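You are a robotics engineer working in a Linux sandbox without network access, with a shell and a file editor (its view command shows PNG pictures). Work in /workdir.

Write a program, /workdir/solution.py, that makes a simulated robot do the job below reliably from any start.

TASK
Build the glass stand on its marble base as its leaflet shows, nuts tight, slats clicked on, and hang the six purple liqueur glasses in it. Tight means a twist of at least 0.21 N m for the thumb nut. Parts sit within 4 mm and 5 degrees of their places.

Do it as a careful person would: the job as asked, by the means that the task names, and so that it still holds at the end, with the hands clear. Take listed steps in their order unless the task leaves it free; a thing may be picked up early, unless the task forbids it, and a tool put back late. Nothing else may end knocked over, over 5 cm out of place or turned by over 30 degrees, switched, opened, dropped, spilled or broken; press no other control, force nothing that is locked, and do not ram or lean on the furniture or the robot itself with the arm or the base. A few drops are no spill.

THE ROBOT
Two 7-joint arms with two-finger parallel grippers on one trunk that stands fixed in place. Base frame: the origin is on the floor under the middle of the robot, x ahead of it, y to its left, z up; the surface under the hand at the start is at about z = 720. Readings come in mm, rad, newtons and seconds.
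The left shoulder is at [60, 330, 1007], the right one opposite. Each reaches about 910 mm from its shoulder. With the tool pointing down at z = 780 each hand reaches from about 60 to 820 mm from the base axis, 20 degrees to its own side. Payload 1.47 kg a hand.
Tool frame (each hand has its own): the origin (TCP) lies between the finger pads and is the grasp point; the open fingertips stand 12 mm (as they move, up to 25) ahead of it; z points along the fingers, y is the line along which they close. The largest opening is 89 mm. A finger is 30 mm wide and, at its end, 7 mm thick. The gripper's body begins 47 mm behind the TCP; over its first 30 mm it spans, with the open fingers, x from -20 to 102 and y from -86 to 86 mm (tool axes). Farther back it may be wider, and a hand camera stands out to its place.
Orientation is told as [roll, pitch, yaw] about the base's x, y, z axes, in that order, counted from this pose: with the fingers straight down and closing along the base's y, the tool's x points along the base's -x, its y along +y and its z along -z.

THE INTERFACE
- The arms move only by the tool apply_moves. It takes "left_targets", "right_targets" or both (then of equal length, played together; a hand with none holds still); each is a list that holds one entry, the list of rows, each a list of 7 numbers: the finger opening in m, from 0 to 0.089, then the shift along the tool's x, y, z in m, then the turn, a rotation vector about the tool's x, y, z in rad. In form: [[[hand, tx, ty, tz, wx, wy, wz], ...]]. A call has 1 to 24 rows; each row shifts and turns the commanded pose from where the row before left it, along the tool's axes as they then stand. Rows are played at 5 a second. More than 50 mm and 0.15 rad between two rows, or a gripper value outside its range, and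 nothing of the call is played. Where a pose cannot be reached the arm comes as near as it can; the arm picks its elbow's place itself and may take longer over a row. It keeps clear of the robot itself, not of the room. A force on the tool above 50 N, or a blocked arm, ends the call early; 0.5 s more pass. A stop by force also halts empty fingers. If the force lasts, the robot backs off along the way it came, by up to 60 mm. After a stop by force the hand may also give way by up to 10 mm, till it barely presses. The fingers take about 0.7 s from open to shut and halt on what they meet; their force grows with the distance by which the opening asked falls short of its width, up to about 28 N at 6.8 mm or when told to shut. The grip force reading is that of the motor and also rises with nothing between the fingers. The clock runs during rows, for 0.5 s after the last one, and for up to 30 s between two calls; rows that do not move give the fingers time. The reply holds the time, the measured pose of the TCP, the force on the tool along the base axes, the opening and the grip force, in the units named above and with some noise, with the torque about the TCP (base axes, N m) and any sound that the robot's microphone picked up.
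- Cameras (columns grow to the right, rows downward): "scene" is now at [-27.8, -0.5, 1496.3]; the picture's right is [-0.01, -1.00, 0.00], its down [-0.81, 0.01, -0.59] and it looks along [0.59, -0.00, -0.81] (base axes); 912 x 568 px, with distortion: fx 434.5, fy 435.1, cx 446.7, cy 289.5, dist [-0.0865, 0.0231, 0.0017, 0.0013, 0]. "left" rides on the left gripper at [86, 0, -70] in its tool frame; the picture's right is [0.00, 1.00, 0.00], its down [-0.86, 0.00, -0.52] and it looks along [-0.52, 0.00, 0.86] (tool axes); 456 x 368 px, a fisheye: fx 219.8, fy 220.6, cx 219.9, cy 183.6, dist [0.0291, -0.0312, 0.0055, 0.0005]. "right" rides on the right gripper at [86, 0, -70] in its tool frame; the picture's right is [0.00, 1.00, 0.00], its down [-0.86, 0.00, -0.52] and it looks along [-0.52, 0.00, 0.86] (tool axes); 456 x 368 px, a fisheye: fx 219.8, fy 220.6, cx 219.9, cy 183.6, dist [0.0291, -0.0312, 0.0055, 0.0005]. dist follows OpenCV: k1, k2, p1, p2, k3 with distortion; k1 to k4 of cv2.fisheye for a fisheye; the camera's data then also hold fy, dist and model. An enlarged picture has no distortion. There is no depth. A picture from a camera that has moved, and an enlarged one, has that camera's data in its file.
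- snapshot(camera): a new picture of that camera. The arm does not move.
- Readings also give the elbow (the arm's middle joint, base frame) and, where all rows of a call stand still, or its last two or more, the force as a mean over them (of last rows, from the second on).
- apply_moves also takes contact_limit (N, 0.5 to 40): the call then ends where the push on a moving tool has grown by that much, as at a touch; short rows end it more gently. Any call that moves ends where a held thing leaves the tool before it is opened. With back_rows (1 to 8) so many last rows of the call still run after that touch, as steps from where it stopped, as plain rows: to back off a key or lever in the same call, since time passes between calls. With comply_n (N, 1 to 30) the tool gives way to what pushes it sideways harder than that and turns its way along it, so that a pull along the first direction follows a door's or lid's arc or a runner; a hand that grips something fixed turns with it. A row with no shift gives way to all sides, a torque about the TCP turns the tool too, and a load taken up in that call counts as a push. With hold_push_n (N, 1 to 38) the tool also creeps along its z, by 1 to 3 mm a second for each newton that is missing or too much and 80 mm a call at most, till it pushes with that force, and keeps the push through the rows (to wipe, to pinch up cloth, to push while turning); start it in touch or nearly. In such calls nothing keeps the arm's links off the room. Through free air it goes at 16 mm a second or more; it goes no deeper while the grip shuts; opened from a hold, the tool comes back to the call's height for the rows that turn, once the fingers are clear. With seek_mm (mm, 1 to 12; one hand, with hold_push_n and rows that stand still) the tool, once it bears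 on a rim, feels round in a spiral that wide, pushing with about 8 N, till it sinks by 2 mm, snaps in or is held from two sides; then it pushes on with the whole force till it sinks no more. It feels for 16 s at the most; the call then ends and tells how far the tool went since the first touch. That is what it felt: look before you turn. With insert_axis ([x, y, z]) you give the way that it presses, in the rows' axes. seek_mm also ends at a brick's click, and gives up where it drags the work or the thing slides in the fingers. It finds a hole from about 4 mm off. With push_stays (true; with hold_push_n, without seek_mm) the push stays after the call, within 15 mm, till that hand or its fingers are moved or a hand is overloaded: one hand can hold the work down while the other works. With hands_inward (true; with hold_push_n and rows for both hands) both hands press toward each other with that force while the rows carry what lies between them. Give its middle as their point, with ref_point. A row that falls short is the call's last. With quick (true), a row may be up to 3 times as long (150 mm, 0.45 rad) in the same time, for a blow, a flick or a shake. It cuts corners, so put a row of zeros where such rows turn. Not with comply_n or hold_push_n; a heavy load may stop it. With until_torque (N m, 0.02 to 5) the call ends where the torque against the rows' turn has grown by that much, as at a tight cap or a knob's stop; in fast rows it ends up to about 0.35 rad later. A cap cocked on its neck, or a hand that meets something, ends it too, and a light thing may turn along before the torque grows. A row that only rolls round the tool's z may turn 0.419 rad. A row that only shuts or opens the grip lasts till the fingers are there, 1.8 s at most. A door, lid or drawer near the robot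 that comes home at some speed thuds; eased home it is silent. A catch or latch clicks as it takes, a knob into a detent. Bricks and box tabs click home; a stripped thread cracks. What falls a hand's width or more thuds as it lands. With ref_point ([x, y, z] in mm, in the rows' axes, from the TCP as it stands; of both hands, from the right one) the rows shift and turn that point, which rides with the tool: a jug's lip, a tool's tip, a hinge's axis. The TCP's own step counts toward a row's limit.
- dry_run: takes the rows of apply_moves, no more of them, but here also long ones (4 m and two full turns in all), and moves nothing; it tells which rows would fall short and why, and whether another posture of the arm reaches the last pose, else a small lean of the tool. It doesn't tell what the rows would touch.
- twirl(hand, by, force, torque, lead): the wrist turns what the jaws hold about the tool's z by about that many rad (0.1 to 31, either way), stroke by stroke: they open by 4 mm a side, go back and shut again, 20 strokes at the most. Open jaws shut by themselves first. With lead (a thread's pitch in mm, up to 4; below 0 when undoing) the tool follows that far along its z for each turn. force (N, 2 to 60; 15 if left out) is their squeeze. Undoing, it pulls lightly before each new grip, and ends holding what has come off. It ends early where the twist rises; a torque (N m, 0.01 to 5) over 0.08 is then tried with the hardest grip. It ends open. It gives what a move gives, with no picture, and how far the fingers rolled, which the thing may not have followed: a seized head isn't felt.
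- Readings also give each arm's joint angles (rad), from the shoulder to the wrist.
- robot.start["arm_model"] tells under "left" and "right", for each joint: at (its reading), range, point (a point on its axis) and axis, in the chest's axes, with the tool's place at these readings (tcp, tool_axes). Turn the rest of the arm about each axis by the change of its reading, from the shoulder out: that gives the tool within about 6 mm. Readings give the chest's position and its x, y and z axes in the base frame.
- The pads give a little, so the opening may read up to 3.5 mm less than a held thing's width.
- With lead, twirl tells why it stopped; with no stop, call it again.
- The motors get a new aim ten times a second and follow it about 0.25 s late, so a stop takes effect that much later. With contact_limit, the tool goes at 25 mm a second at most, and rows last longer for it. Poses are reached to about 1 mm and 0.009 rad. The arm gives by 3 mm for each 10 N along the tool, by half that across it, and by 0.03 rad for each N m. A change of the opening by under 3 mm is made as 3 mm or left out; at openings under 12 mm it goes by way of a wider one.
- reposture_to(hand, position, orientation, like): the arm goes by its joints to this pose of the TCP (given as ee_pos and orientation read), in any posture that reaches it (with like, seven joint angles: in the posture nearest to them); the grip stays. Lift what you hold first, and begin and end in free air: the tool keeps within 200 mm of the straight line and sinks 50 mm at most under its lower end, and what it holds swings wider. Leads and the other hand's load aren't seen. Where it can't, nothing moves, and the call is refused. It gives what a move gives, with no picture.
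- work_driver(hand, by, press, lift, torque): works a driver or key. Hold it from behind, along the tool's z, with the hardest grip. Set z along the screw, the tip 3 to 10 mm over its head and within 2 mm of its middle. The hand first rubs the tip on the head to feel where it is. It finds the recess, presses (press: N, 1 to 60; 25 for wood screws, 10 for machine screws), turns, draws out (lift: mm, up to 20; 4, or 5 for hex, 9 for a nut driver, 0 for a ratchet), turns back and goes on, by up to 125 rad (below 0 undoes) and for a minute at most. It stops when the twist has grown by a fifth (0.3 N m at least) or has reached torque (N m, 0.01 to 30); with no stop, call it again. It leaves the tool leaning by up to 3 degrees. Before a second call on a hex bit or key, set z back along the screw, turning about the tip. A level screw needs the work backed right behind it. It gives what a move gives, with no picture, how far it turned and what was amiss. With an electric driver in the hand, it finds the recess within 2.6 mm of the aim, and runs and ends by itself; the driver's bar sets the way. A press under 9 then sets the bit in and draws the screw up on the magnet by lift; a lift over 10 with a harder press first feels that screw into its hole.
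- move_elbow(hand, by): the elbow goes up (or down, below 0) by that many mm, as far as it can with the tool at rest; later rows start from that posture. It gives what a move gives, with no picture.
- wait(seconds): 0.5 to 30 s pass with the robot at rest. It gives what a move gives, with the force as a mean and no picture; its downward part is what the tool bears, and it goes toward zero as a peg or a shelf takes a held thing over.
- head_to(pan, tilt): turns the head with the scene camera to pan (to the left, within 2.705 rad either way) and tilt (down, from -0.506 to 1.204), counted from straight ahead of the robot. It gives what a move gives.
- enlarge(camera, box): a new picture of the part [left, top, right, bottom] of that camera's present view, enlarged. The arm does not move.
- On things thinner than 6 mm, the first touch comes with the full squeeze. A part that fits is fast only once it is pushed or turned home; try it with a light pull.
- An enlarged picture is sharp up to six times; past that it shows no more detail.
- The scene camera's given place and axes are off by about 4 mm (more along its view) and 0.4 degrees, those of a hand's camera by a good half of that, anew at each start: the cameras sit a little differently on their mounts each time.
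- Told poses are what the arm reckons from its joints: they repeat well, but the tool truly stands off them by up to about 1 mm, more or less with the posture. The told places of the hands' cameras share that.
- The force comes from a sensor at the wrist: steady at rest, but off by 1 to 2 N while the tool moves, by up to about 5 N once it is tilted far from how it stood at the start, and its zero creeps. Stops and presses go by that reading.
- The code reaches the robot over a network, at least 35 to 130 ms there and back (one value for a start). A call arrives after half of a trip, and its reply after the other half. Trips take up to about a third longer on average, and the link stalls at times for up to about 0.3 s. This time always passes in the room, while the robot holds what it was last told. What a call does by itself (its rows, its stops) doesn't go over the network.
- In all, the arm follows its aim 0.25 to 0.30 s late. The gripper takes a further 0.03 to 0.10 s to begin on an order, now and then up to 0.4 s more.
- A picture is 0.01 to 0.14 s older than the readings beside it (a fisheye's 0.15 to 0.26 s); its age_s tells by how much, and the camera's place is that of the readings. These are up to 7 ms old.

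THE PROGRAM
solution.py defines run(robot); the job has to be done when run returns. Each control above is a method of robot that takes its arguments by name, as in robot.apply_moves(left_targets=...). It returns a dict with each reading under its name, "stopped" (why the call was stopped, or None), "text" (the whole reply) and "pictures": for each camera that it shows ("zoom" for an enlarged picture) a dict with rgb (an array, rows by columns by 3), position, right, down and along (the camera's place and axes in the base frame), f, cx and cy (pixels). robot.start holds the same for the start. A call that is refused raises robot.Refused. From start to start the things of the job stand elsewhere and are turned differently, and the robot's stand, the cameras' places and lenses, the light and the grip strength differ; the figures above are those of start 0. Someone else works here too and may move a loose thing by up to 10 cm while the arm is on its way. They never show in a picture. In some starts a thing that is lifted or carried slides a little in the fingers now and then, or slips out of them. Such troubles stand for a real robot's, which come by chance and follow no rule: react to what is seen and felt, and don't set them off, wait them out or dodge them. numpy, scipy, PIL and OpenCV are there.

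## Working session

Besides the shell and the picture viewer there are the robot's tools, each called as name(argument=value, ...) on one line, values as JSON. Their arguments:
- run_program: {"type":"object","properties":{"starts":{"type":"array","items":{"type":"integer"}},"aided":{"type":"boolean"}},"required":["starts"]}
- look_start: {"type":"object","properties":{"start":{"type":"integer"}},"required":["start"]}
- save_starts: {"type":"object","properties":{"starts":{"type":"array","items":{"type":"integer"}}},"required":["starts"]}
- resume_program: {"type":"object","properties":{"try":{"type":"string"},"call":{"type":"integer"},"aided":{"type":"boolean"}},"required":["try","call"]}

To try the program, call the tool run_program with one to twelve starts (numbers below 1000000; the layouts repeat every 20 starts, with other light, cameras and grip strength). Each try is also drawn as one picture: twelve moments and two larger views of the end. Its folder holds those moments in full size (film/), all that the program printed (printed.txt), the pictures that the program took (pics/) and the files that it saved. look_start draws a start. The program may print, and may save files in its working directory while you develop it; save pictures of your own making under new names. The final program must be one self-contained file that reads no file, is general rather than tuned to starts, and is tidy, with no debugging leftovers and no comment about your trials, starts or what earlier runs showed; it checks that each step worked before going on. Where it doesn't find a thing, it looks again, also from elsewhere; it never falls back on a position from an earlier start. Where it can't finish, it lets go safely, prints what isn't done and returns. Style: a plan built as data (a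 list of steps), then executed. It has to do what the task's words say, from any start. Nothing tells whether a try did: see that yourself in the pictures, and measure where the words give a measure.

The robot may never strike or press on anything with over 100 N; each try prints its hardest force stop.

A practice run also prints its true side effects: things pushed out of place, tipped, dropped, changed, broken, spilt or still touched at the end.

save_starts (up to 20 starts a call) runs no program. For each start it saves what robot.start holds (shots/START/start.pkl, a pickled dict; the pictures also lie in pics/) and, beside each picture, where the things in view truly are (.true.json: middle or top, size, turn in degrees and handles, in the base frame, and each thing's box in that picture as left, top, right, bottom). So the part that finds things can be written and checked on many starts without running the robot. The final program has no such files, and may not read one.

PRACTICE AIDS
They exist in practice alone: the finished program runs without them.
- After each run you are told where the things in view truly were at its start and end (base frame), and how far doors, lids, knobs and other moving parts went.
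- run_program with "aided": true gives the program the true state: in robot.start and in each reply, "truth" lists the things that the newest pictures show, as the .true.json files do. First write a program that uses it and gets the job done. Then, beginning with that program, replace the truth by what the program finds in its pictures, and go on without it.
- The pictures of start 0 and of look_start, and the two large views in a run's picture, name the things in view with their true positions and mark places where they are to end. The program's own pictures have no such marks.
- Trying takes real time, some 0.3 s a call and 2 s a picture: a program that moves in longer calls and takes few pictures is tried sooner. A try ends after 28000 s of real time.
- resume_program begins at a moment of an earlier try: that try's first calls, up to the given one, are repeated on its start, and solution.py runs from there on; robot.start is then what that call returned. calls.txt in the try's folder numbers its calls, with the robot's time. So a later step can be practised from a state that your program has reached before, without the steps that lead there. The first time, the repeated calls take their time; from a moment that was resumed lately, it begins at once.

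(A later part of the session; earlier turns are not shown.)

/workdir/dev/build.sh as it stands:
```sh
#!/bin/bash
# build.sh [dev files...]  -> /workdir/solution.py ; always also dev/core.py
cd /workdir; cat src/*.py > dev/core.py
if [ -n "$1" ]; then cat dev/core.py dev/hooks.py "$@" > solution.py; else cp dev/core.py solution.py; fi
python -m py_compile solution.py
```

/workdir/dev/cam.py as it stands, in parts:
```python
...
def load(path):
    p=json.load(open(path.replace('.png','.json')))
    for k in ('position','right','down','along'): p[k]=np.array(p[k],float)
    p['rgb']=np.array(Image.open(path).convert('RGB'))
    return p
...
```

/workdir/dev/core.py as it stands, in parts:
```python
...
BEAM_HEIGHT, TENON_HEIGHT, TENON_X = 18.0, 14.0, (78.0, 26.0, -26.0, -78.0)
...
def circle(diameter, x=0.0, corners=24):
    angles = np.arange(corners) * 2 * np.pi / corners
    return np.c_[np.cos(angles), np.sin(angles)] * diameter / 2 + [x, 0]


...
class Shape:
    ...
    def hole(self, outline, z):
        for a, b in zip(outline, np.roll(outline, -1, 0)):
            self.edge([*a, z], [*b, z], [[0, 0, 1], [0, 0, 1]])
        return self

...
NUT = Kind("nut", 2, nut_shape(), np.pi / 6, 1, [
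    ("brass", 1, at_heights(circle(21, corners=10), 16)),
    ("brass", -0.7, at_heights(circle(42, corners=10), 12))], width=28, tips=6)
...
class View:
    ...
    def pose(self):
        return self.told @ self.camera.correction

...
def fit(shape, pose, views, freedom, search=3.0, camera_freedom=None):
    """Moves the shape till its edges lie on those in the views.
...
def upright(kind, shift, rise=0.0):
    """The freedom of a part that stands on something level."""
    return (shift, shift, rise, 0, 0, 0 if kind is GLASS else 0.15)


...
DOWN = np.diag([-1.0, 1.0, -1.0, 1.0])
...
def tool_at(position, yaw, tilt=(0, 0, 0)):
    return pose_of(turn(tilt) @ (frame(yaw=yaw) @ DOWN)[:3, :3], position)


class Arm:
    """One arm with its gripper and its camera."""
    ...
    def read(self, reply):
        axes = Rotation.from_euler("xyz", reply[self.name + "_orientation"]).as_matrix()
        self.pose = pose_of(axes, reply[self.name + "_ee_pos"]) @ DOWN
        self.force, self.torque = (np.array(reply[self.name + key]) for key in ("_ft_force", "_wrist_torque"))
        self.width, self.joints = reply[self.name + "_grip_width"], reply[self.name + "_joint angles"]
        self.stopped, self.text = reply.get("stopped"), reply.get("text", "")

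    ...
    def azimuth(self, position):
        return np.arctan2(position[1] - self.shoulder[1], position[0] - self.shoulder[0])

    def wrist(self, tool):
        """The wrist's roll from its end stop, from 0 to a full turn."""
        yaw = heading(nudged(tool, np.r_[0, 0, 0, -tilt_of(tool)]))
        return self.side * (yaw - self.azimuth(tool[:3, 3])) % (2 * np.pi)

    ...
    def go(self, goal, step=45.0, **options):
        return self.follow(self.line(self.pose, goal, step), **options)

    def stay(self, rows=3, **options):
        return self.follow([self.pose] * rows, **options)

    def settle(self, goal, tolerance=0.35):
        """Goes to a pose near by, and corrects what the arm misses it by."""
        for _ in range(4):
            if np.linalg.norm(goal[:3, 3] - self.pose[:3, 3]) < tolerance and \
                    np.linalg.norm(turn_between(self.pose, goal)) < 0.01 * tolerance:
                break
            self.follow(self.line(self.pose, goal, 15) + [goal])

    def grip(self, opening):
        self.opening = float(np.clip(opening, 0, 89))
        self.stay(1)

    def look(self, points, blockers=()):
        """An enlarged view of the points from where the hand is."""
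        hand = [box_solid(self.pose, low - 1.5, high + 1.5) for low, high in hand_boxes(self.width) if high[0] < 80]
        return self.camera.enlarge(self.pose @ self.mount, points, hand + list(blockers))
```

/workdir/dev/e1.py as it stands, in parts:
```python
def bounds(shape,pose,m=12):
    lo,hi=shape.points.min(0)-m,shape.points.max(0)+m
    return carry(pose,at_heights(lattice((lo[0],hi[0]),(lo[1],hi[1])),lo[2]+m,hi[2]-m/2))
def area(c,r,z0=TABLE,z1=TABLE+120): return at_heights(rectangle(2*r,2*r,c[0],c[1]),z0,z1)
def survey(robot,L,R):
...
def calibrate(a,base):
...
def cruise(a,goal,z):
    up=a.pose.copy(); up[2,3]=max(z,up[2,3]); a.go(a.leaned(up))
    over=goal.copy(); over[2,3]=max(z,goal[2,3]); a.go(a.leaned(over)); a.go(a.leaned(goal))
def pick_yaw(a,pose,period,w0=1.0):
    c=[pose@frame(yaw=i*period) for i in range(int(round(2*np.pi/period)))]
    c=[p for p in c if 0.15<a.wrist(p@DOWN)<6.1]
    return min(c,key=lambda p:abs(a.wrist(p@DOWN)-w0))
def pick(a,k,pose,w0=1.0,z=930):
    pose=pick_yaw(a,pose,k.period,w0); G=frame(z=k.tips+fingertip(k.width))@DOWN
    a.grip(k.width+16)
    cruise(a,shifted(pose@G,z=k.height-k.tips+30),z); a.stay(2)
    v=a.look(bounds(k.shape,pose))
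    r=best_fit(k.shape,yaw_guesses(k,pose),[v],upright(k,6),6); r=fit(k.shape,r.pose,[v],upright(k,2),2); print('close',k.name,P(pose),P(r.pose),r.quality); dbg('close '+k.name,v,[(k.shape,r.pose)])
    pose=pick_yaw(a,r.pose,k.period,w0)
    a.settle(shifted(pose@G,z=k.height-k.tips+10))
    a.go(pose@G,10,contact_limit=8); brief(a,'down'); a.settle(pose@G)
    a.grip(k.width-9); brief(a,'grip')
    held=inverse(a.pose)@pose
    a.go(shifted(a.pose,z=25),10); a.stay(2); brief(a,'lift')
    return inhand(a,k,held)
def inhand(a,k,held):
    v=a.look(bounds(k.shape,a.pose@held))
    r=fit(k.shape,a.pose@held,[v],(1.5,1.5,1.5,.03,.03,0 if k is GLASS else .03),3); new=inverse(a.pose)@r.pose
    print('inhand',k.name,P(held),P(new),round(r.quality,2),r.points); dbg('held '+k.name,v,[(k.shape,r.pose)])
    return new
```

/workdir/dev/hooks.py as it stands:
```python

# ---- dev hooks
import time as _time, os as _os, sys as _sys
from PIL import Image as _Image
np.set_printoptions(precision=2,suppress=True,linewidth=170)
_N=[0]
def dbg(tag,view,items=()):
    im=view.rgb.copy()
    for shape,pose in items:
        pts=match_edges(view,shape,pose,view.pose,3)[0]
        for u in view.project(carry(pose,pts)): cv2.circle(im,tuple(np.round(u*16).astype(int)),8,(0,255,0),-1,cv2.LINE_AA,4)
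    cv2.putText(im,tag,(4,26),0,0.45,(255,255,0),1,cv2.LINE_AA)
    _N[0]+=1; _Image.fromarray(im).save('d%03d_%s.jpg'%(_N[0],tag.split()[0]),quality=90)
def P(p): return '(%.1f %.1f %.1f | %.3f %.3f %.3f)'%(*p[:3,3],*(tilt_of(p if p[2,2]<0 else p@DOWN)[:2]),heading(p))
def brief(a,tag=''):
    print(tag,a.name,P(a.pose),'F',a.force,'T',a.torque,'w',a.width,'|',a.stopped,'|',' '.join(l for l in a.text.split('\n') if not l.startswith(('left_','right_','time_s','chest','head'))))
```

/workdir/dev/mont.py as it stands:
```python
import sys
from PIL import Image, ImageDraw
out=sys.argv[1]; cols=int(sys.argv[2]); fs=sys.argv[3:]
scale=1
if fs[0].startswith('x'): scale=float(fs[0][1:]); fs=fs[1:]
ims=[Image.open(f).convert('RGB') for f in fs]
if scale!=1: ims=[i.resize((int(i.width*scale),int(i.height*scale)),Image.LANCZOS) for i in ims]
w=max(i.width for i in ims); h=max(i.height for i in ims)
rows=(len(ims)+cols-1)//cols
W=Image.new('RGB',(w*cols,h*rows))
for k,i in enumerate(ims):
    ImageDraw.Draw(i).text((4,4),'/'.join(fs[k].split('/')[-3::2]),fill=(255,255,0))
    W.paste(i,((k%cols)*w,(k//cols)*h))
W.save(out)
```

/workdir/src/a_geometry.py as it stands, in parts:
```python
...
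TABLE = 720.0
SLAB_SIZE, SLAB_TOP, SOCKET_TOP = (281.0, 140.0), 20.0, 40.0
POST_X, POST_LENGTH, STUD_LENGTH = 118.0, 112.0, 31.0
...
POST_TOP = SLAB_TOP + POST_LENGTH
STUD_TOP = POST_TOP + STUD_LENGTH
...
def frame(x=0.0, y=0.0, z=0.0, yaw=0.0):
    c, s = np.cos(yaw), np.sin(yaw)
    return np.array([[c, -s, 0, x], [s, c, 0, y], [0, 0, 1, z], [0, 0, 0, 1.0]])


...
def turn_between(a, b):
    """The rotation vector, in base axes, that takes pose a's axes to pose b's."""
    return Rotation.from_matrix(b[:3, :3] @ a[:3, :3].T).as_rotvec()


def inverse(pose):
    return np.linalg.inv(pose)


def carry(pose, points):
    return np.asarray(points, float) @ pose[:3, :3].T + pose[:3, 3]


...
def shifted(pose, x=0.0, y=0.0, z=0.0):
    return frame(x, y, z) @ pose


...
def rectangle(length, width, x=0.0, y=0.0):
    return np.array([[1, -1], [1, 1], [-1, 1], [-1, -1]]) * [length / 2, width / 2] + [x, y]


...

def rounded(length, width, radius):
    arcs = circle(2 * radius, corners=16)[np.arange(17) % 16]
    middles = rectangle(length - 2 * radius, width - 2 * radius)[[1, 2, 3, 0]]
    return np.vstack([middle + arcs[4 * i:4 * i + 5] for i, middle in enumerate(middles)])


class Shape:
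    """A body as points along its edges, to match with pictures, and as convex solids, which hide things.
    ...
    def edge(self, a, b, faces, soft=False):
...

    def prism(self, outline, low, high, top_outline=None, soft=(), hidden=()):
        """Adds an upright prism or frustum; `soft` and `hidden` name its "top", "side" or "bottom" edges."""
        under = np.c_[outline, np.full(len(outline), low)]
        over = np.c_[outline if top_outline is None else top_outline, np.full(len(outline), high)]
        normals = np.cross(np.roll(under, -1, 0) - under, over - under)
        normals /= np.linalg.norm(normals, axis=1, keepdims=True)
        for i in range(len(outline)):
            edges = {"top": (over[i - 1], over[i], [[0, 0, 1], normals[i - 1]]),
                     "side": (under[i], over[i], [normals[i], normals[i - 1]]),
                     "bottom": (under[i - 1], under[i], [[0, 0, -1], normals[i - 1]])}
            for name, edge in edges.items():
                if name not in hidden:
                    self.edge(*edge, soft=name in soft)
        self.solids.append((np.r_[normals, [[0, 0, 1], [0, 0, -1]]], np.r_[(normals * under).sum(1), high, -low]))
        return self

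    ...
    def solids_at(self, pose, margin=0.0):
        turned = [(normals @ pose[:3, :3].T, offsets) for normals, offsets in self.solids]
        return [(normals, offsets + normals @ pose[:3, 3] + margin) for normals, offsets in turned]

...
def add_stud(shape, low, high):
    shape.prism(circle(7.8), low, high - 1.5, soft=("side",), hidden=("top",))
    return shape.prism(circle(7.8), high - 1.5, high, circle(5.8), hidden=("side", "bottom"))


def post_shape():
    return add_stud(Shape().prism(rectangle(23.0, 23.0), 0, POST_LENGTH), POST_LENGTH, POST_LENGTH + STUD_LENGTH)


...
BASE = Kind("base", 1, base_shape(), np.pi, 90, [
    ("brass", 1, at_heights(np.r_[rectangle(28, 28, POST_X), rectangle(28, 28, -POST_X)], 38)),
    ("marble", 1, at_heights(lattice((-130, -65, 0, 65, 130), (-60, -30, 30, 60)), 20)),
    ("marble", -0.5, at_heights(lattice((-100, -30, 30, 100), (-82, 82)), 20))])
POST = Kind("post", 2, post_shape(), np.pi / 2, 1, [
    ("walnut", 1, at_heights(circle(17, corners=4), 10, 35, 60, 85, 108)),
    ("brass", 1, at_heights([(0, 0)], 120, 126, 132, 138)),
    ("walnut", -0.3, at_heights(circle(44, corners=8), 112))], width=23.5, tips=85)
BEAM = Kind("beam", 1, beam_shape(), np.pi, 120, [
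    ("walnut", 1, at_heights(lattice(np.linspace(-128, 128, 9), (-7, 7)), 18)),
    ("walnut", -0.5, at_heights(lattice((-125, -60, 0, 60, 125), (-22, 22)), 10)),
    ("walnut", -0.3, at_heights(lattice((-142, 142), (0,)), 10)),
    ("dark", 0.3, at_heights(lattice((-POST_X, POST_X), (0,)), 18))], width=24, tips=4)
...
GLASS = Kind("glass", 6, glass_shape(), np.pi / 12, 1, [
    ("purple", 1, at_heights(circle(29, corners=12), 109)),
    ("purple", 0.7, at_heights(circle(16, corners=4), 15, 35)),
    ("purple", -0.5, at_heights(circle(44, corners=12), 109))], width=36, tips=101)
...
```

View /workdir/view/a.png

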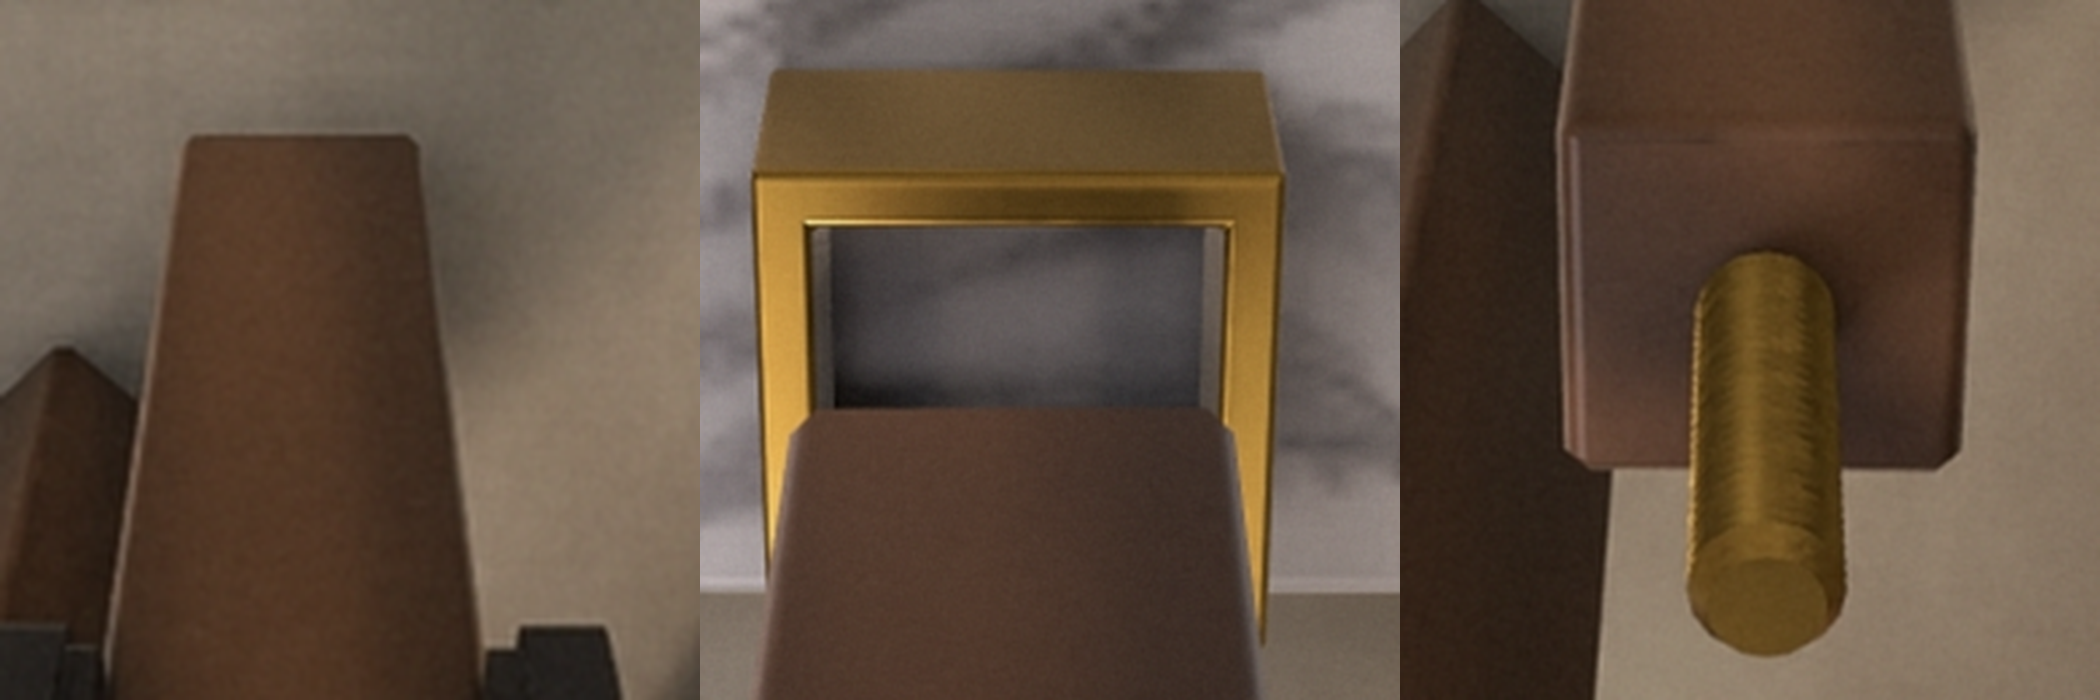

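```bash
cd /workdir; python - <<'EOF'
p='src/a_geometry.py'; s=open(p).read()
s=s.replace('''def rounded(length''','''def chamfered(length, width, cut):
    corners = zip(rectangle(length, width - 2 * cut), rectangle(length - 2 * cut, width), (-1, 1, -1, 1))
    return np.array([point for *pair, order in corners for point in pair[::order]])


def rounded(length''')
s=s.replace('''    return add_stud(Shape().prism(rectangle(23.0, 23.0), 0, POST_LENGTH), POST_LENGTH, POST_LENGTH + STUD_LENGTH)''','''    shape = Shape().prism(chamfered(24.0, 24.0, 1.2), 1.5, POST_LENGTH, soft=("side",))
    return add_stud(shape, POST_LENGTH, POST_LENGTH + STUD_LENGTH)''')
s=s.replace("width=23.5, tips=85","width=24, tips=85")
open(p,'w').write(s)
EOF
cat >> dev/hooks.py <<'EOF'
import pickle as _pickle
class Counted:
    def __init__(s,r,n=0): s.r=r; s.n=n; s.start=r.start; s.Refused=r.Refused
    def __getattr__(s,k):
        if k.startswith('__') or k=='r': raise AttributeError(k)
        f=getattr(s.r,k)
        def call(**a): s.n+=1; return f(**a)
        return call
class _Pick(_pickle.Pickler):
    def persistent_id(s,o):
        if isinstance(o,Counted): return 'robot'
        if isinstance(o,Kind): return 'kind:'+o.name
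        if isinstance(o,type) and o.__name__ in globals() and globals()[o.__name__] is o: return 'glob:'+o.__name__
def save_state(robot,name,state):
    _os.makedirs('/workdir/dev/ck',exist_ok=True)
    with open('/workdir/dev/ck/%s.pkl'%name,'wb') as f: _Pick(f).dump((robot.n,state))
    print('CHECKPOINT',name,'call',robot.n)
def load_state(robot,name):
    class U(_pickle.Unpickler):
        def persistent_load(s,k):
            return robot if k=='robot' else globals()[k[5:].upper()] if k.startswith('kind') else globals()[k[5:]]
    robot.n,state=U(open('/workdir/dev/ck/%s.pkl'%name,'rb')).load(); return state
EOF
cat > dev/e2.py <<'EOF'
def do_posts(L,base,parts):
    for x,post in zip((POST_X,-POST_X),parts[POST]):
        held=pick(L,POST,post)
        T=pick_yaw(L,base@frame(x,0,SLAB_TOP),np.pi/2,1.0)
        T=min((T@frame(yaw=i*np.pi/2) for i in range(4)),key=lambda t:abs(L.wrist(t@inverse(held))-1))
        cruise(L,shifted(T@inverse(held),z=45),1010); L.stay(2)
        held=inhand(L,POST,held)
        v=L.look(area(T[:3,3],35,740,760),POST.shape.solids_at(L.pose@held,2))
        r=fit(BASE.shape,base,[v],(2,2,0,0,0,0.003),3); print('base',P(base),P(r.pose),r.quality); dbg('socket',v,[(BASE.shape,r.pose)])
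        T=r.pose@inverse(base)@T
        L.settle(shifted(T@inverse(held),z=25)); brief(L,'over'); print(P(T@inverse(held)))
        L.go(shifted(T@inverse(held),z=-3),3,contact_limit=6); brief(L,'in')
        L.stay(8,hold_push_n=15); brief(L,'push')
        L.grip(40); brief(L,'open')
        L.go(shifted(L.pose,z=90)); L.stay(2)
        v=L.look(bounds(POST.shape,T)); r=fit(POST.shape,T,[v],(1.5,1.5,1.5,.03,.03,.03),3); print('placed',P(T),P(r.pose),r.quality); dbg('placed',v,[(POST.shape,r.pose)])
    cruise(L,L.rest,1000)
def studs(a,base,flip=0):
    out=[]
    for x in (POST_X,-POST_X):
        T=base@frame(x,0,SLAB_TOP)
        cruise(a,base@frame(x,0,STUD_TOP+50,flip)@DOWN,940); a.stay(2)
        v=a.look(area(carry(base,(x,0,0)),18,852,885)); r=fit(POST.shape,T,[v],(2,2,0,.01,.01,.03),3); dbg('stud',v,[(POST.shape,r.pose)])
        out.append(carry(r.pose,(0,0,143))); print('stud',carry(inverse(base),out[-1]),r.quality)
    return out
def do_beam(R,base,parts):
    s=studs(R,base); m=(s[0]+s[1])/2; d=s[0]-s[1]; print('pitch',np.linalg.norm(d))
    T=frame(m[0],m[1],TABLE+POST_TOP,np.arctan2(d[1],d[0]))
    held=pick(R,BEAM,parts[BEAM][0],0.5,950)
    T=min((T@frame(yaw=i*np.pi) for i in range(2)),key=lambda t:abs(R.wrist(t@inverse(held))-0.5))
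    cruise(R,shifted(T@inverse(held),z=45),940); R.stay(2)
    h2=inhand(R,BEAM,held)
    for x in (POST_X,-POST_X):
        v=R.look(area(carry(T,(x,0,0)),25,870,910)); dbg('end',v,[(BEAM.shape,R.pose@h2)])
    R.settle(shifted(T@inverse(h2),z=35)); brief(R,'over'); print(P(T@inverse(h2)))
    R.go(shifted(T@inverse(h2),z=-3),3,contact_limit=6); brief(R,'in')
    R.stay(8,hold_push_n=10); brief(R,'push')
    if R.pose[2,3]>(T@inverse(h2))[2,3]+3: R.stay(8,hold_push_n=10,seek_mm=4); brief(R,'seek')
    R.grip(40); brief(R,'open')
    R.go(shifted(R.pose,z=90)); R.stay(2)
    v=R.look(bounds(BEAM.shape,T)); r=fit(BEAM.shape,T,[v],(1.5,1.5,1.5,.03,.03,.03),3); print('placed',P(T),P(r.pose),r.quality); dbg('placed',v,[(BEAM.shape,r.pose)])
    cruise(R,R.rest,1000)
    return r.pose
EOF
cat > dev/e3.py <<'EOF'
def run(robot):
    robot=Counted(robot)
    L,R=Arm(robot,'left'),Arm(robot,'right')
    base,parts=survey(robot,L,R)
    base=calibrate(L,base)
    do_posts(L,base,parts)
    save_state(robot,'posts',(L,R,base,parts))
    R.go(tool_at(carry(base,(-118,0,230)),0)); base2=calibrate2(R,base)
    beam=do_beam(R,base2,parts)
    save_state(robot,'beam',(L,R,base,base2,beam,parts))
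def calibrate2(a,base):
    views=[]; s=base@frame(-POST_X,0,POST_TOP); post=base@frame(-POST_X,0,SLAB_TOP)
    for h,w in ((150,0.7),(70,0.7),(70,2.3),(130,3.8)):
        g=tool_at(s[:3,3]+[0,0,h],a.azimuth(s[:3,3])+a.side*w); a.go(g); a.stay(2)
        views.append(a.look(area(s[:3,3],30,740,885)))
    r=fit(POST.shape,post,views,upright(POST,3),4,(2,2,2,.005,.005,.005)); print('cal1',P(r.pose),r.quality,a.camera.correction[:3,3],turn_between(np.eye(4),a.camera.correction)*1000)
    for v in views: dbg('cal',v,[(POST.shape,r.pose)])
    return base
EOF
dev/build.sh dev/e1.py dev/e2.py dev/e3.py
```

```text
(no output)
```

run_program(starts=[8])

```text
start 8: the program ran to its end; ended at 195 s after 145 calls; force stops 0; side effects: none; picture: runs/012_start8/film.png
truly, at the start (base frame, mm): 
truly, at the end (base frame, mm): 
 0.000 -0.020) (500.6 -33.0 720.0 | 0.000 0.000 -0.017) 0.9315377687995398
down right (501.4 -32.1 756.4 | 0.007 0.002 -0.017) F [-0.3  0.2  1.5] T [0.08 0.   0.03] w 39.6 | stopped in row 4 (right hand): the force on the tool changed by as much as was asked; the commanded pose now lies on the row's line, as far along as the tool got | right joints allow a turn about the tool's z of: [6.283, -1.222] stopped in row 4 (right hand): the force on the tool changed by as much as was asked; the commanded pose now lies on the row's line, as far along as the tool got
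grip right (501.5 -24.8 757.3 | 0.021 -0.010 -0.009) F [-9.1 13.8 39.4] T [1.27 0.11 0.26] w 24.1 | None | right joints allow a turn about the tool's z of: [6.283, -1.222]
lift right (497.9 -45.4 753.5 | -0.048 0.016 -0.034) F [-0.1 -0.2 -0.4] T [ 0.02 -0.03 -0.01] w 24.1 | None | right joints allow a turn about the tool's z of: [6.283, -1.222]
inhand beam (1.2 -9.0 37.1 | 0.021 0.010 0.008) (1.1 -8.5 36.4 | 0.013 -0.001 -0.001) 0.44 626
inhand beam (1.1 -8.5 36.4 | 0.013 -0.001 -0.001) (0.8 -8.6 36.6 | 0.021 -0.012 -0.004) 0.49 625
over right (451.7 77.0 923.3 | 0.021 0.009 0.016) F [-0.3 -0.2 -0.6] T [ 0.02 -0.05  0.  ] w 24.1 | None | right joints allow a turn about the tool's z of: [5.934, -0.698]
(452.3 77.3 888.8 | 0.021 0.013 0.015)
in right (453.2 77.1 912.6 | 0.021 0.007 0.016) F [-0.1 -0.1  0.4] T [0.   0.01 0.  ] w 24.1 | stopped in row 7 (right hand): the force on the tool changed by as much as was asked; the commanded pose now lies on the row's line, as far along as the tool got | right joints allow a turn about the tool's z of: [5.934, -0.698] stopped in row 7 (right hand): the force on the tool changed by as much as was asked; the commanded pose now lies on the row's line, as far along as the tool got
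push right (453.9 78.0 912.5 | 0.024 0.007 0.016) F [-0.8 -0.5  8.6] T [-0.14  0.08  0.  ] w 24.1 | None | right joints allow a turn about the tool's z of: [5.934, -0.698]
seek right (454.8 79.1 912.8 | 0.024 0.007 0.007) F [-0.7 -0.8  8.7] T [-0.1  -0.15  0.  ] w 24.1 | None | right joints allow a turn about the tool's z of: [5.934, -0.698] the right tool went since the first touch: [0.8, 1.2, 0.1]
open right (454.5 79.1 912.7 | 0.025 0.005 0.007) F [0.1 0.  0.2] T [0.   0.   0.01] w 40.3 | None | right joints allow a turn about the tool's z of: [5.934, -0.698]
placed (451.1 69.4 852.0 | 0.000 0.000 0.019) (450.3 70.1 851.7 | -0.010 0.013 0.029) 0.3301357603415685
CHECKPOINT beam call 145
```

```bash
cd /workdir; cat runs/012_start8/printed.txt | cut -c1-200 | sed -n '16,60p'; python dev/mont.py view/a.png 4 $(ls runs/012_start8/d0*.jpg | tail -12)
```

```text
    (332.6 68.0 720.0 | 0.000 0.000 0.020) 0.8126985960488636
    (333.2 67.8 720.0 | 0.000 0.000 0.018) 0.7530377322194294
close post (447.4 341.3 720.0 | 0.000 0.000 0.365) (445.3 341.9 720.0 | 0.000 0.000 0.336) 0.6233190198062246
down left (444.9 341.6 829.8 | 0.000 0.000 0.338) F [0.2 0.5 0. ] T [-0.07  0.03  0.  ] w 40.3 | None | left joints allow a turn about the tool's z of: [1.047, -5.76]
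grip left (445.4 342.5 830.6 | -0.002 -0.001 0.328) F [0.  0.  0.1] T [-0.05  0.02 -0.01] w 24.1 | None | left joints allow a turn about the tool's z of: [1.047, -5.76]
lift left (445.2 342.3 855.0 | -0.002 -0.001 0.328) F [ 0.1  0.1 -0.5] T [-0.01  0.02 -0.01] w 24.1 | None | left joints allow a turn about the tool's z of: [1.047, -5.76]
inhand post (0.3 -0.3 110.6 | -0.002 0.000 -0.008) (0.9 0.3 109.9 | -0.001 0.008 -0.010) 0.82 261
inhand post (0.9 0.3 109.9 | -0.001 0.008 -0.010) (0.9 0.5 110.6 | -0.003 0.014 -0.016) 0.92 264
base (450.5 70.0 720.0 | 0.000 0.000 0.018) (450.4 69.9 720.0 | 0.000 0.000 0.018) 0.7178946066254681
over left (566.9 72.7 875.7 | -0.002 -0.011 0.007) F [ 0.   0.2 -0.5] T [-0.03  0.01  0.  ] w 24.1 | None | left joints allow a turn about the tool's z of: [0.175, -6.283]
(567.8 72.0 850.6 | -0.003 -0.014 0.003)
in left (568.1 71.6 850.9 | -0.003 -0.016 0.005) F [-0.7  1.2  0.6] T [0.05 0.15 0.01] w 24.1 | stopped in row 10 (left hand): the force on the tool changed by as much as was asked; the commanded pose
push left (570.2 71.4 851.0 | -0.002 -0.014 0.007) F [-5.8  3.5 14.1] T [0.13 0.37 0.17] w 24.1 | None | left joints allow a turn about the tool's z of: [0.175, -6.283]
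open left (570.2 71.4 851.0 | -0.002 -0.014 0.007) F [0.1 0.  0.1] T [-0.01  0.02  0.  ] w 39.9 | None | left joints allow a turn about the tool's z of: [0.175, -6.283]
placed (568.4 72.1 740.0 | 0.000 0.000 0.018) (569.6 72.2 739.3 | 0.001 -0.006 0.014) 0.9012335995608266
close post (496.1 328.9 720.0 | 0.000 0.000 1.272) (494.4 329.6 720.0 | 0.000 0.000 2.714) 0.8371523342819732
down left (494.3 329.8 829.9 | -0.000 -0.001 1.143) F [0.4 0.1 0.4] T [-0.02  0.05  0.  ] w 39.9 | None | left joints allow a turn about the tool's z of: [0.873, -5.934]
grip left (495.2 329.8 830.4 | -0.000 -0.001 1.141) F [0.4 0.2 0.6] T [-0.04  0.03  0.  ] w 24.1 | None | left joints allow a turn about the tool's z of: [0.873, -5.934]
lift left (494.6 330.0 854.9 | -0.000 -0.001 1.141) F [ 0.3  0.2 -0.4] T [-0.03  0.04  0.  ] w 24.1 | None | left joints allow a turn about the tool's z of: [0.873, -5.934]
inhand post (0.6 0.8 110.4 | -0.001 0.000 -0.002) (1.1 1.1 110.3 | -0.008 0.015 -0.005) 0.92 265
inhand post (1.1 1.1 110.3 | -0.008 0.015 -0.005) (1.8 0.7 110.8 | -0.004 0.023 -0.007) 0.86 269
base (450.5 70.0 720.0 | 0.000 0.000 0.018) (450.3 70.3 720.0 | 0.000 0.000 0.019) 0.7753839739641933
over left (331.5 67.9 876.0 | -0.004 -0.025 0.005) F [ 0.2  0.2 -0.4] T [-0.03  0.03 -0.01] w 24.1 | None | left joints allow a turn about the tool's z of: [1.396, -5.411]
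(331.6 67.9 850.8 | -0.004 -0.023 0.012)
in left (331.2 67.7 853.2 | -0.004 -0.023 0.015) F [ 0.1 -0.1  0.3] T [0.02 0.05 0.  ] w 24.1 | stopped in row 10 (left hand): the force on the tool changed by as much as was asked; the commanded pose
push left (333.2 67.1 852.8 | -0.004 -0.023 0.017) F [ 0.3  3.4 13.8] T [0.22 0.17 0.02] w 24.1 | None | left joints allow a turn about the tool's z of: [1.396, -5.411]
open left (333.0 67.2 852.8 | -0.004 -0.023 0.015) F [0.2 0.  0.2] T [-0.01  0.04 -0.01] w 39.9 | None | left joints allow a turn about the tool's z of: [1.396, -5.411]
placed (332.3 68.1 740.0 | 0.000 0.000 0.019) (333.6 67.9 740.4 | 0.000 -0.006 0.017) 0.9016134656088207
CHECKPOINT posts call 82
cal1 (333.1 67.4 740.0 | 0.000 0.000 0.024) 0.8243402430435411 [-0.34 -0.21 -0.74] [0.98 3.33 1.85]
stud [118.85  -0.49 163.  ] 0.57025876333867
stud [-117.59   -0.62  163.  ] 0.7750076319349495
pitch 236.4391972932978
close beam (504.5 -32.8 720.0 | 0.000 0.000 -0.020) (500.6 -33.0 720.0 | 0.000 0.000 -0.017) 0.9315377687995398
down right (501.4 -32.1 756.4 | 0.007 0.002 -0.017) F [-0.3  0.2  1.5] T [0.08 0.   0.03] w 39.6 | stopped in row 4 (right hand): the force on the tool changed by as much as was asked; the commanded p
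grip right (501.5 -24.8 757.3 | 0.021 -0.010 -0.009) F [-9.1 13.8 39.4] T [1.27 0.11 0.26] w 24.1 | None | right joints allow a turn about the tool's z of: [6.283, -1.222]
lift right (497.9 -45.4 753.5 | -0.048 0.016 -0.034) F [-0.1 -0.2 -0.4] T [ 0.02 -0.03 -0.01] w 24.1 | None | right joints allow a turn about the tool's z of: [6.283, -1.222]
inhand beam (1.2 -9.0 37.1 | 0.021 0.010 0.008) (1.1 -8.5 36.4 | 0.013 -0.001 -0.001) 0.44 626
inhand beam (1.1 -8.5 36.4 | 0.013 -0.001 -0.001) (0.8 -8.6 36.6 | 0.021 -0.012 -0.004) 0.49 625
over right (451.7 77.0 923.3 | 0.021 0.009 0.016) F [-0.3 -0.2 -0.6] T [ 0.02 -0.05  0.  ] w 24.1 | None | right joints allow a turn about the tool's z of: [5.934, -0.698]
(452.3 77.3 888.8 | 0.021 0.013 0.015)
in right (453.2 77.1 912.6 | 0.021 0.007 0.016) F [-0.1 -0.1  0.4] T [0.   0.01 0.  ] w 24.1 | stopped in row 7 (right hand): the force on the tool changed by as much as was asked; the commanded pose 
push right (453.9 78.0 912.5 | 0.024 0.007 0.016) F [-0.8 -0.5  8.6] T [-0.14  0.08  0.  ] w 24.1 | None | right joints allow a turn about the tool's z of: [5.934, -0.698]
seek right (454.8 79.1 912.8 | 0.024 0.007 0.007) F [-0.7 -0.8  8.7] T [-0.1  -0.15  0.  ] w 24.1 | None | right joints allow a turn about the tool's z of: [5.934, -0.698] the right tool went since th
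open right (454.5 79.1 912.7 | 0.025 0.005 0.007) F [0.1 0.  0.2] T [0.   0.   0.01] w 40.3 | None | right joints allow a turn about the tool's z of: [5.934, -0.698]
```

View /workdir/view/a.png

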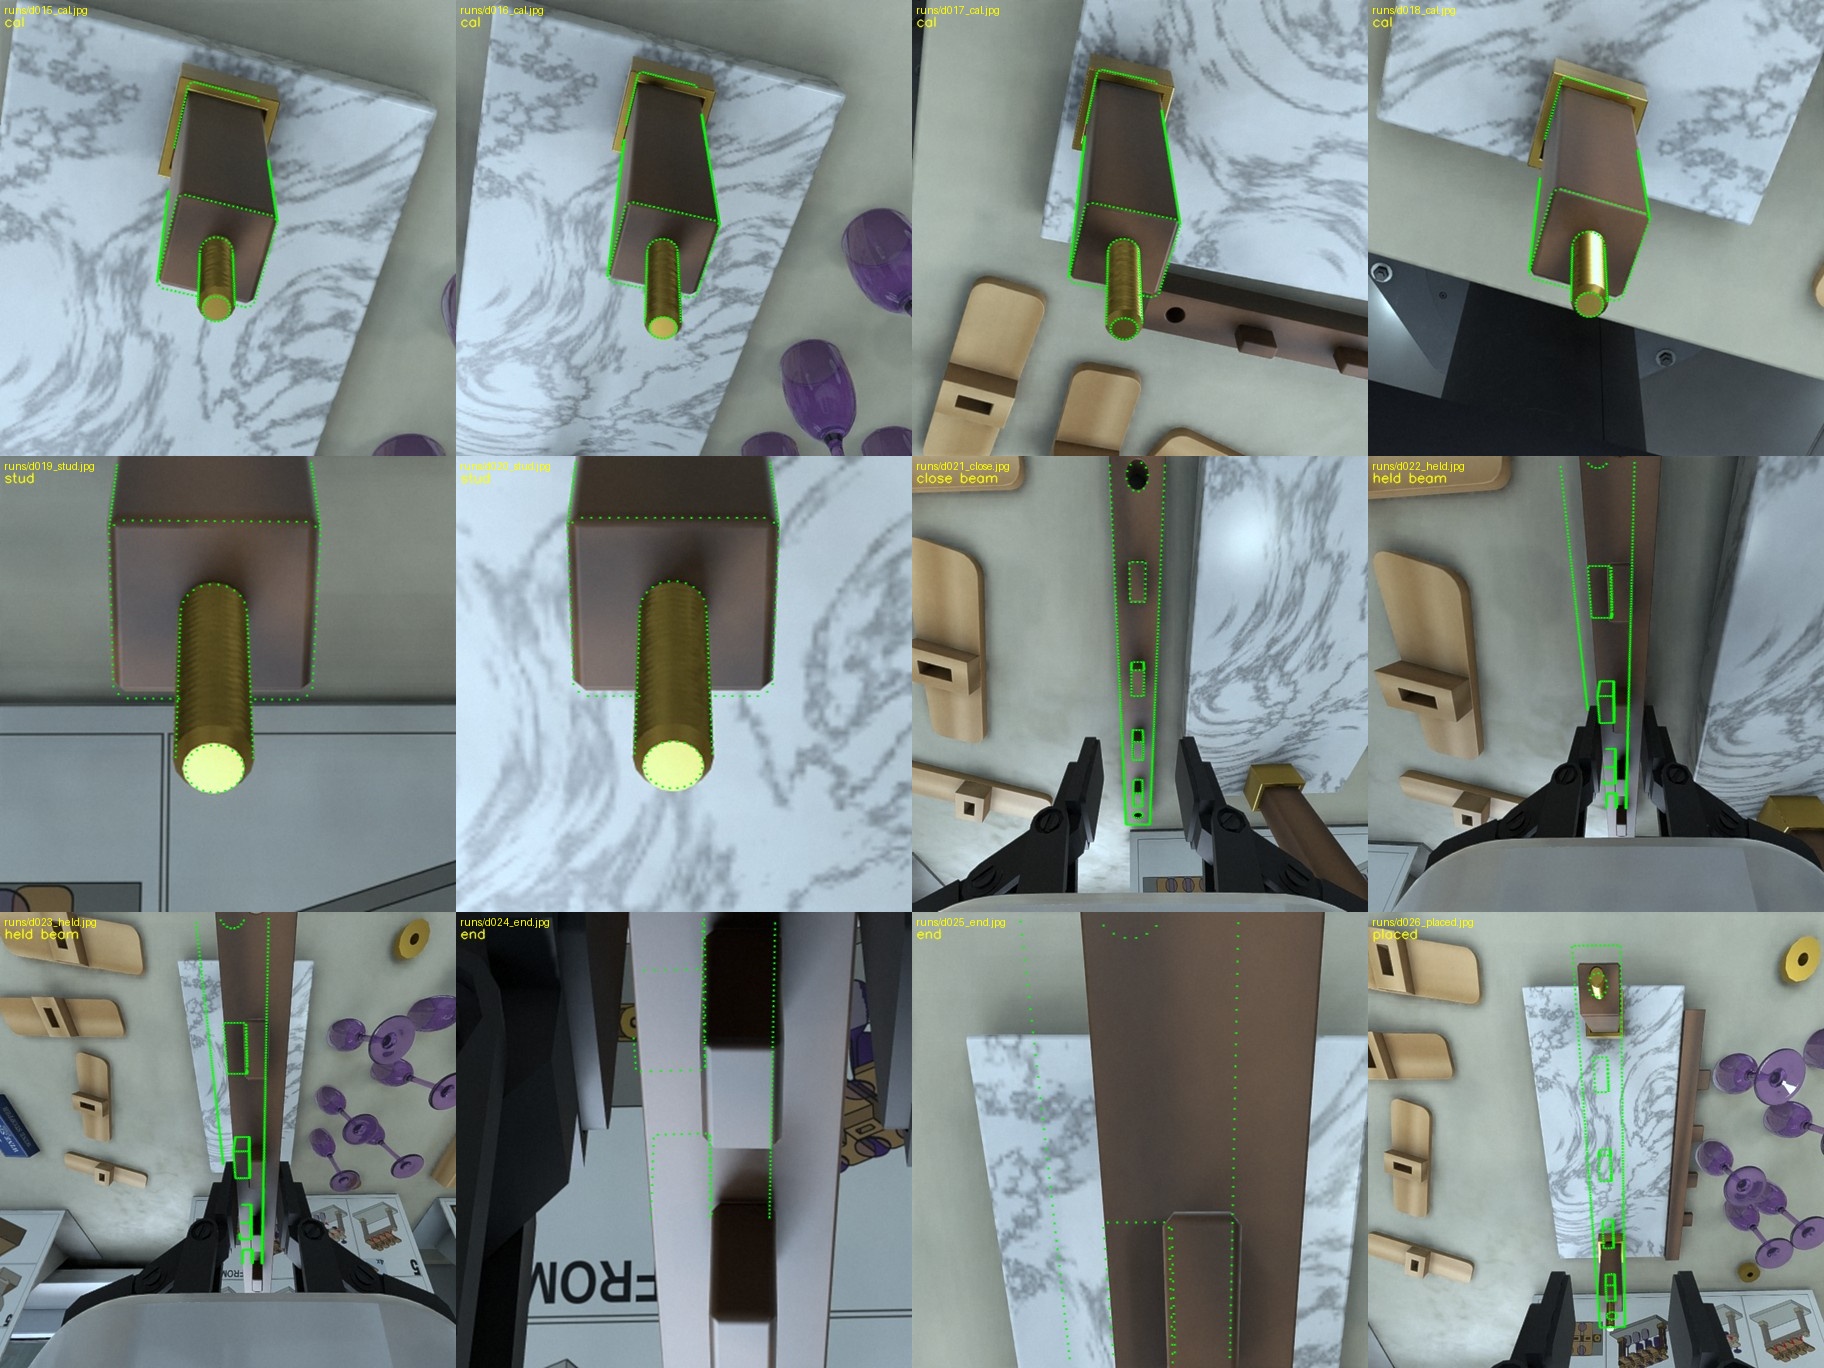

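```bash
cd /workdir; python - <<'EOF'
p='src/a_geometry.py'; s=open(p).read()
s=s.replace('''    def prism(self, outline, low, high, top_outline=None, soft=(), hidden=()):''','''    def prism(self, outline, low, high, top_outline=None, soft=(), hidden=(), bevel=0.0):''')
s=s.replace('''            for name, edge in edges.items():
                if name not in hidden:
                    self.edge(*edge, soft=name in soft)
''','''            for name, (a, b, faces) in edges.items():
                inwards = np.sum(faces, axis=0) * bevel / 2 * (name != "side")
                if name not in hidden:
                    self.edge(a - inwards, b - inwards, faces, name in soft)
''')
s=s.replace('''chamfered(24.0, 24.0, 1.2), 1.5, POST_LENGTH, soft=("side",))''','''chamfered(24.0, 24.0, 1.2), 0, POST_LENGTH, soft=("side",), bevel=1.2)''')
open(p,'w').write(s)
p='dev/e1.py'; s=open(p).read()
s=s.replace("a.grip(k.width+16)","a.grip(k.width+9)").replace('''a.go(pose@G,10,contact_limit=8); brief(a,'down'); a.settle(pose@G)''','''ok=a.go(pose@G,10,contact_limit=8); brief(a,'down'); assert ok; a.settle(pose@G)''')
s=s.replace("(1.5,1.5,1.5,.03,.03,0 if k is GLASS else .03)","(1,1,1,.01,.01,0 if k is GLASS else .01)")
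open(p,'w').write(s)
p='dev/hooks.py'; s=open(p).read()
s=s.replace("'|',a.stopped,'|'","'|',(a.stopped or '')[:60],'|'").replace("('left_','right_','time_s','chest','head')","('left_','right_','time_s','chest','head','left joints','right joints','stopped in')")
open(p,'w').write(s)
p='dev/e3.py'; s=open(p).read()
s=s.replace('''    L,R=Arm(robot,'left'),Arm(robot,'right')
    base,parts=survey(robot,L,R)
    base=calibrate(L,base)
    do_posts(L,base,parts)
    save_state(robot,'posts',(L,R,base,parts))
''','''    L,R,base,parts=load_state(robot,'posts')
''')
open(p,'w').write(s)
EOF
dev/build.sh dev/e1.py dev/e2.py dev/e3.py
```

```text
(no output)
```

resume_program(try="012_start8", call=82)

```text
start 8: the program ran to its end; ended at 178 s after 62 calls; force stops 0; side effects: none; picture: runs/013_start8/film.png
truly, at the start (base frame, mm): 
truly, at the end (base frame, mm): 
cal1 (332.9 67.4 740.0 | 0.000 0.000 0.039) 0.9164252366855761 [-0.37 -0.09  0.55] [1.2  3.22 2.11]
stud [118.52  -0.92 163.  ] 0.7126617529099075
stud [-117.44   -0.67  163.  ] 0.9554017207347423
pitch 235.9601304079435
close beam (504.5 -32.8 720.0 | 0.000 0.000 -0.020) (501.1 -33.2 720.0 | 0.000 0.000 -0.018) 0.936812653929493
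down right (501.7 -33.5 748.8 | -0.009 0.000 -0.018) F [ 0.  -0.1  0.2] T [ 0.02 -0.01  0.02] w 32.7 |  | 
grip right (501.8 -33.5 749.1 | 0.000 0.002 -0.018) F [-0.2 -0.2  0. ] T [ 0.03 -0.05  0.  ] w 24.1 |  | 
lift right (501.4 -33.7 773.1 | 0.000 0.002 -0.018) F [-0.4  0.  -0.9] T [-0.01 -0.07 -0.01] w 24.1 |  | 
inhand beam (0.7 0.3 29.1 | -0.000 -0.002 -0.000) (0.7 -0.2 28.2 | -0.007 0.001 -0.002) 0.93 505
inhand beam (0.7 -0.2 28.2 | -0.007 0.001 -0.002) (1.0 -0.6 28.5 | -0.013 0.001 -0.004) 0.91 512
over right (452.3 69.7 915.6 | -0.016 -0.000 0.011) F [-0.3 -0.2 -0.4] T [ 0.03 -0.05  0.01] w 24.1 |  | 
(452.0 70.2 880.5 | -0.013 -0.001 0.013)
in right (452.0 71.1 881.2 | -0.005 0.002 0.012) F [-1.  -0.8  4.8] T [ 0.   -0.03  0.04] w 24.1 |  | 
push right (452.4 71.3 881.1 | -0.005 0.002 0.012) F [-1.8 -1.5  9.4] T [-0.13  0.08  0.04] w 24.1 |  | 
open right (452.2 71.2 881.1 | -0.007 0.002 0.012) F [-0.2 -0.1  0.4] T [ 0.01 -0.03 -0.01] w 40.3 |  | 
placed (451.0 69.2 852.0 | 0.000 0.000 0.017) (451.6 70.4 852.4 | 0.022 0.002 0.019) 0.9374833926619613
CHECKPOINT beam call 144
```

```bash
cd /workdir; cat > dev/e3.py <<'EOF'
def do_nut(a,beam,x,nut):
    held=pick(a,NUT,nut,1.0,930)
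    T=beam@frame(x,0,BEAM_HEIGHT)
    T=min((T@frame(yaw=i*np.pi/6) for i in range(12)),key=lambda t:abs(a.wrist(t@inverse(held))-1.5))
    cruise(a,shifted(T@inverse(held),z=45),950); a.stay(2)
    held=inhand(a,NUT,held)
    stud=add_stud(Shape(),0,13); stud.hole(circle(9.55),0)
    v=a.look(area(T[:3,3],16,870,885),NUT.shape.solids_at(a.pose@held,2))
    r=fit(stud,T,[v],(2,2,0,0,0,0),3); print('stud',P(T),P(r.pose),r.quality); dbg('stud',v,[(stud,r.pose)])
    T=r.pose
    a.settle(shifted(T@inverse(held),z=18)); brief(a,'over'); print(P(T@inverse(held)))
    a.go(shifted(T@inverse(held),z=0),2,contact_limit=4); brief(a,'in')
    a.stay(5,hold_push_n=5); brief(a,'push')
    dbg('on',a.look(area(T[:3,3],25,870,900)))
    for i in range(4):
        a.read(a.robot.twirl(hand=a.name,by=25,lead=1.25,torque=0.3)); brief(a,'twirl'); print(a.text[-400:])
        dbg('on',a.look(area(T[:3,3],25,870,900)))
        if a.pose[2,3]<(T@inverse(held))[2,3]+1: break
def run(robot):
    robot=Counted(robot)
    L,R,base,base2,beam,parts=load_state(robot,'beam')
    do_nut(L,beam,-118,parts[NUT][1])
EOF
dev/build.sh dev/e1.py dev/e2.py dev/e3.py
```

```text
(no output)
```

resume_program(try="013_start8", call=144)

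```text
start 8: the program ran to its end; ended at 382 s after 40 calls; force stops 0; side effects: none; picture: runs/014_start8/film.png
truly, at the start (base frame, mm): 
truly, at the end (base frame, mm): 
e on the tool changed  | 
push left (332.9 67.3 908.0 | 0.021 0.002 0.539) F [-0.4 -0.5  4. ] T [-0.07  0.03 -0.01] w 28.7 |  | 
twirl left (331.3 65.7 906.4 | 0.028 -0.009 -1.204) F [0.2 0.2 0.5] T [-0.03  0.04  0.  ] w 43.9 |  | fingers rolled: 17.453 strokes: 7
2]
right_mean force: [0.1, 0.11, 0.21]
right_wrist_torque: [-0.01, 0.0, -0.01]
right_grip_width: 40.3
right_grasp_force: 0.1
right_joint angles: [0.276, -0.738, -0.611, 2.452, -0.407, 1.347, -1.946]
right_elbow: [-91.0, -404.2, 1252.8]
chest position: [0.1, -0.0, 1007.0]
chest axes: [[1.0, 0.0, 0.0], [0.0, 1.0, 0.0], [0.0, 0.0, 1.0]]
head pan, tilt: [0.141, 1.011]
fingers rolled: 17.453
strokes: 7
twirl left (329.6 64.6 904.6 | 0.029 -0.002 -1.204) F [0.2 0.1 0.5] T [-0.01  0.04  0.  ] w 43.9 |  | fingers rolled: 15.708 strokes: 6
.1]
right_mean force: [0.1, -0.11, 0.24]
right_wrist_torque: [0.05, 0.03, 0.0]
right_grip_width: 40.3
right_grasp_force: 0.1
right_joint angles: [0.274, -0.738, -0.611, 2.452, -0.407, 1.347, -1.948]
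right_elbow: [-91.0, -404.2, 1252.8]
chest position: [0.1, -0.0, 1007.0]
chest axes: [[1.0, 0.0, 0.0], [0.0, 1.0, 0.0], [0.0, 0.0, 1.0]]
head pan, tilt: [0.141, 1.011]
fingers rolled: 15.708
strokes: 6
twirl left (330.3 64.9 904.1 | 0.023 -0.002 1.056) F [-0.1 -0.1  0.6] T [ 0.01  0.   -0.01] w 43.6 | the twist at the wrist rose to the torque asked for | fingers rolled: 4.957 strokes: 4 stopped: the twist at the wrist rose to the torque asked for
[0.05, 0.04, 0.01]
right_grip_width: 40.3
right_grasp_force: 0.0
right_joint angles: [0.274, -0.738, -0.611, 2.452, -0.407, 1.347, -1.948]
right_elbow: [-91.0, -404.2, 1252.8]
chest position: [0.1, -0.0, 1007.0]
chest axes: [[1.0, 0.0, 0.0], [0.0, 1.0, 0.0], [0.0, 0.0, 1.0]]
head pan, tilt: [0.141, 1.011]
fingers rolled: 4.957
strokes: 4
stopped: the twist at the wrist rose to the torque asked for
twirl left (330.2 64.7 904.2 | 0.024 -0.002 0.984) F [0.  0.  0.7] T [ 0.   -0.01 -0.01] w 42.9 | the twist at the wrist rose to the torque asked for | fingers rolled: 0.035 strokes: 2 stopped: the twist at the wrist rose to the torque asked for
 [0.04, 0.06, 0.0]
right_grip_width: 40.3
right_grasp_force: 0.1
right_joint angles: [0.274, -0.738, -0.611, 2.452, -0.407, 1.347, -1.948]
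right_elbow: [-91.0, -404.2, 1252.8]
chest position: [0.1, -0.0, 1007.0]
chest axes: [[1.0, 0.0, 0.0], [0.0, 1.0, 0.0], [0.0, 0.0, 1.0]]
head pan, tilt: [0.141, 1.011]
fingers rolled: 0.035
strokes: 2
stopped: the twist at the wrist rose to the torque asked for
```

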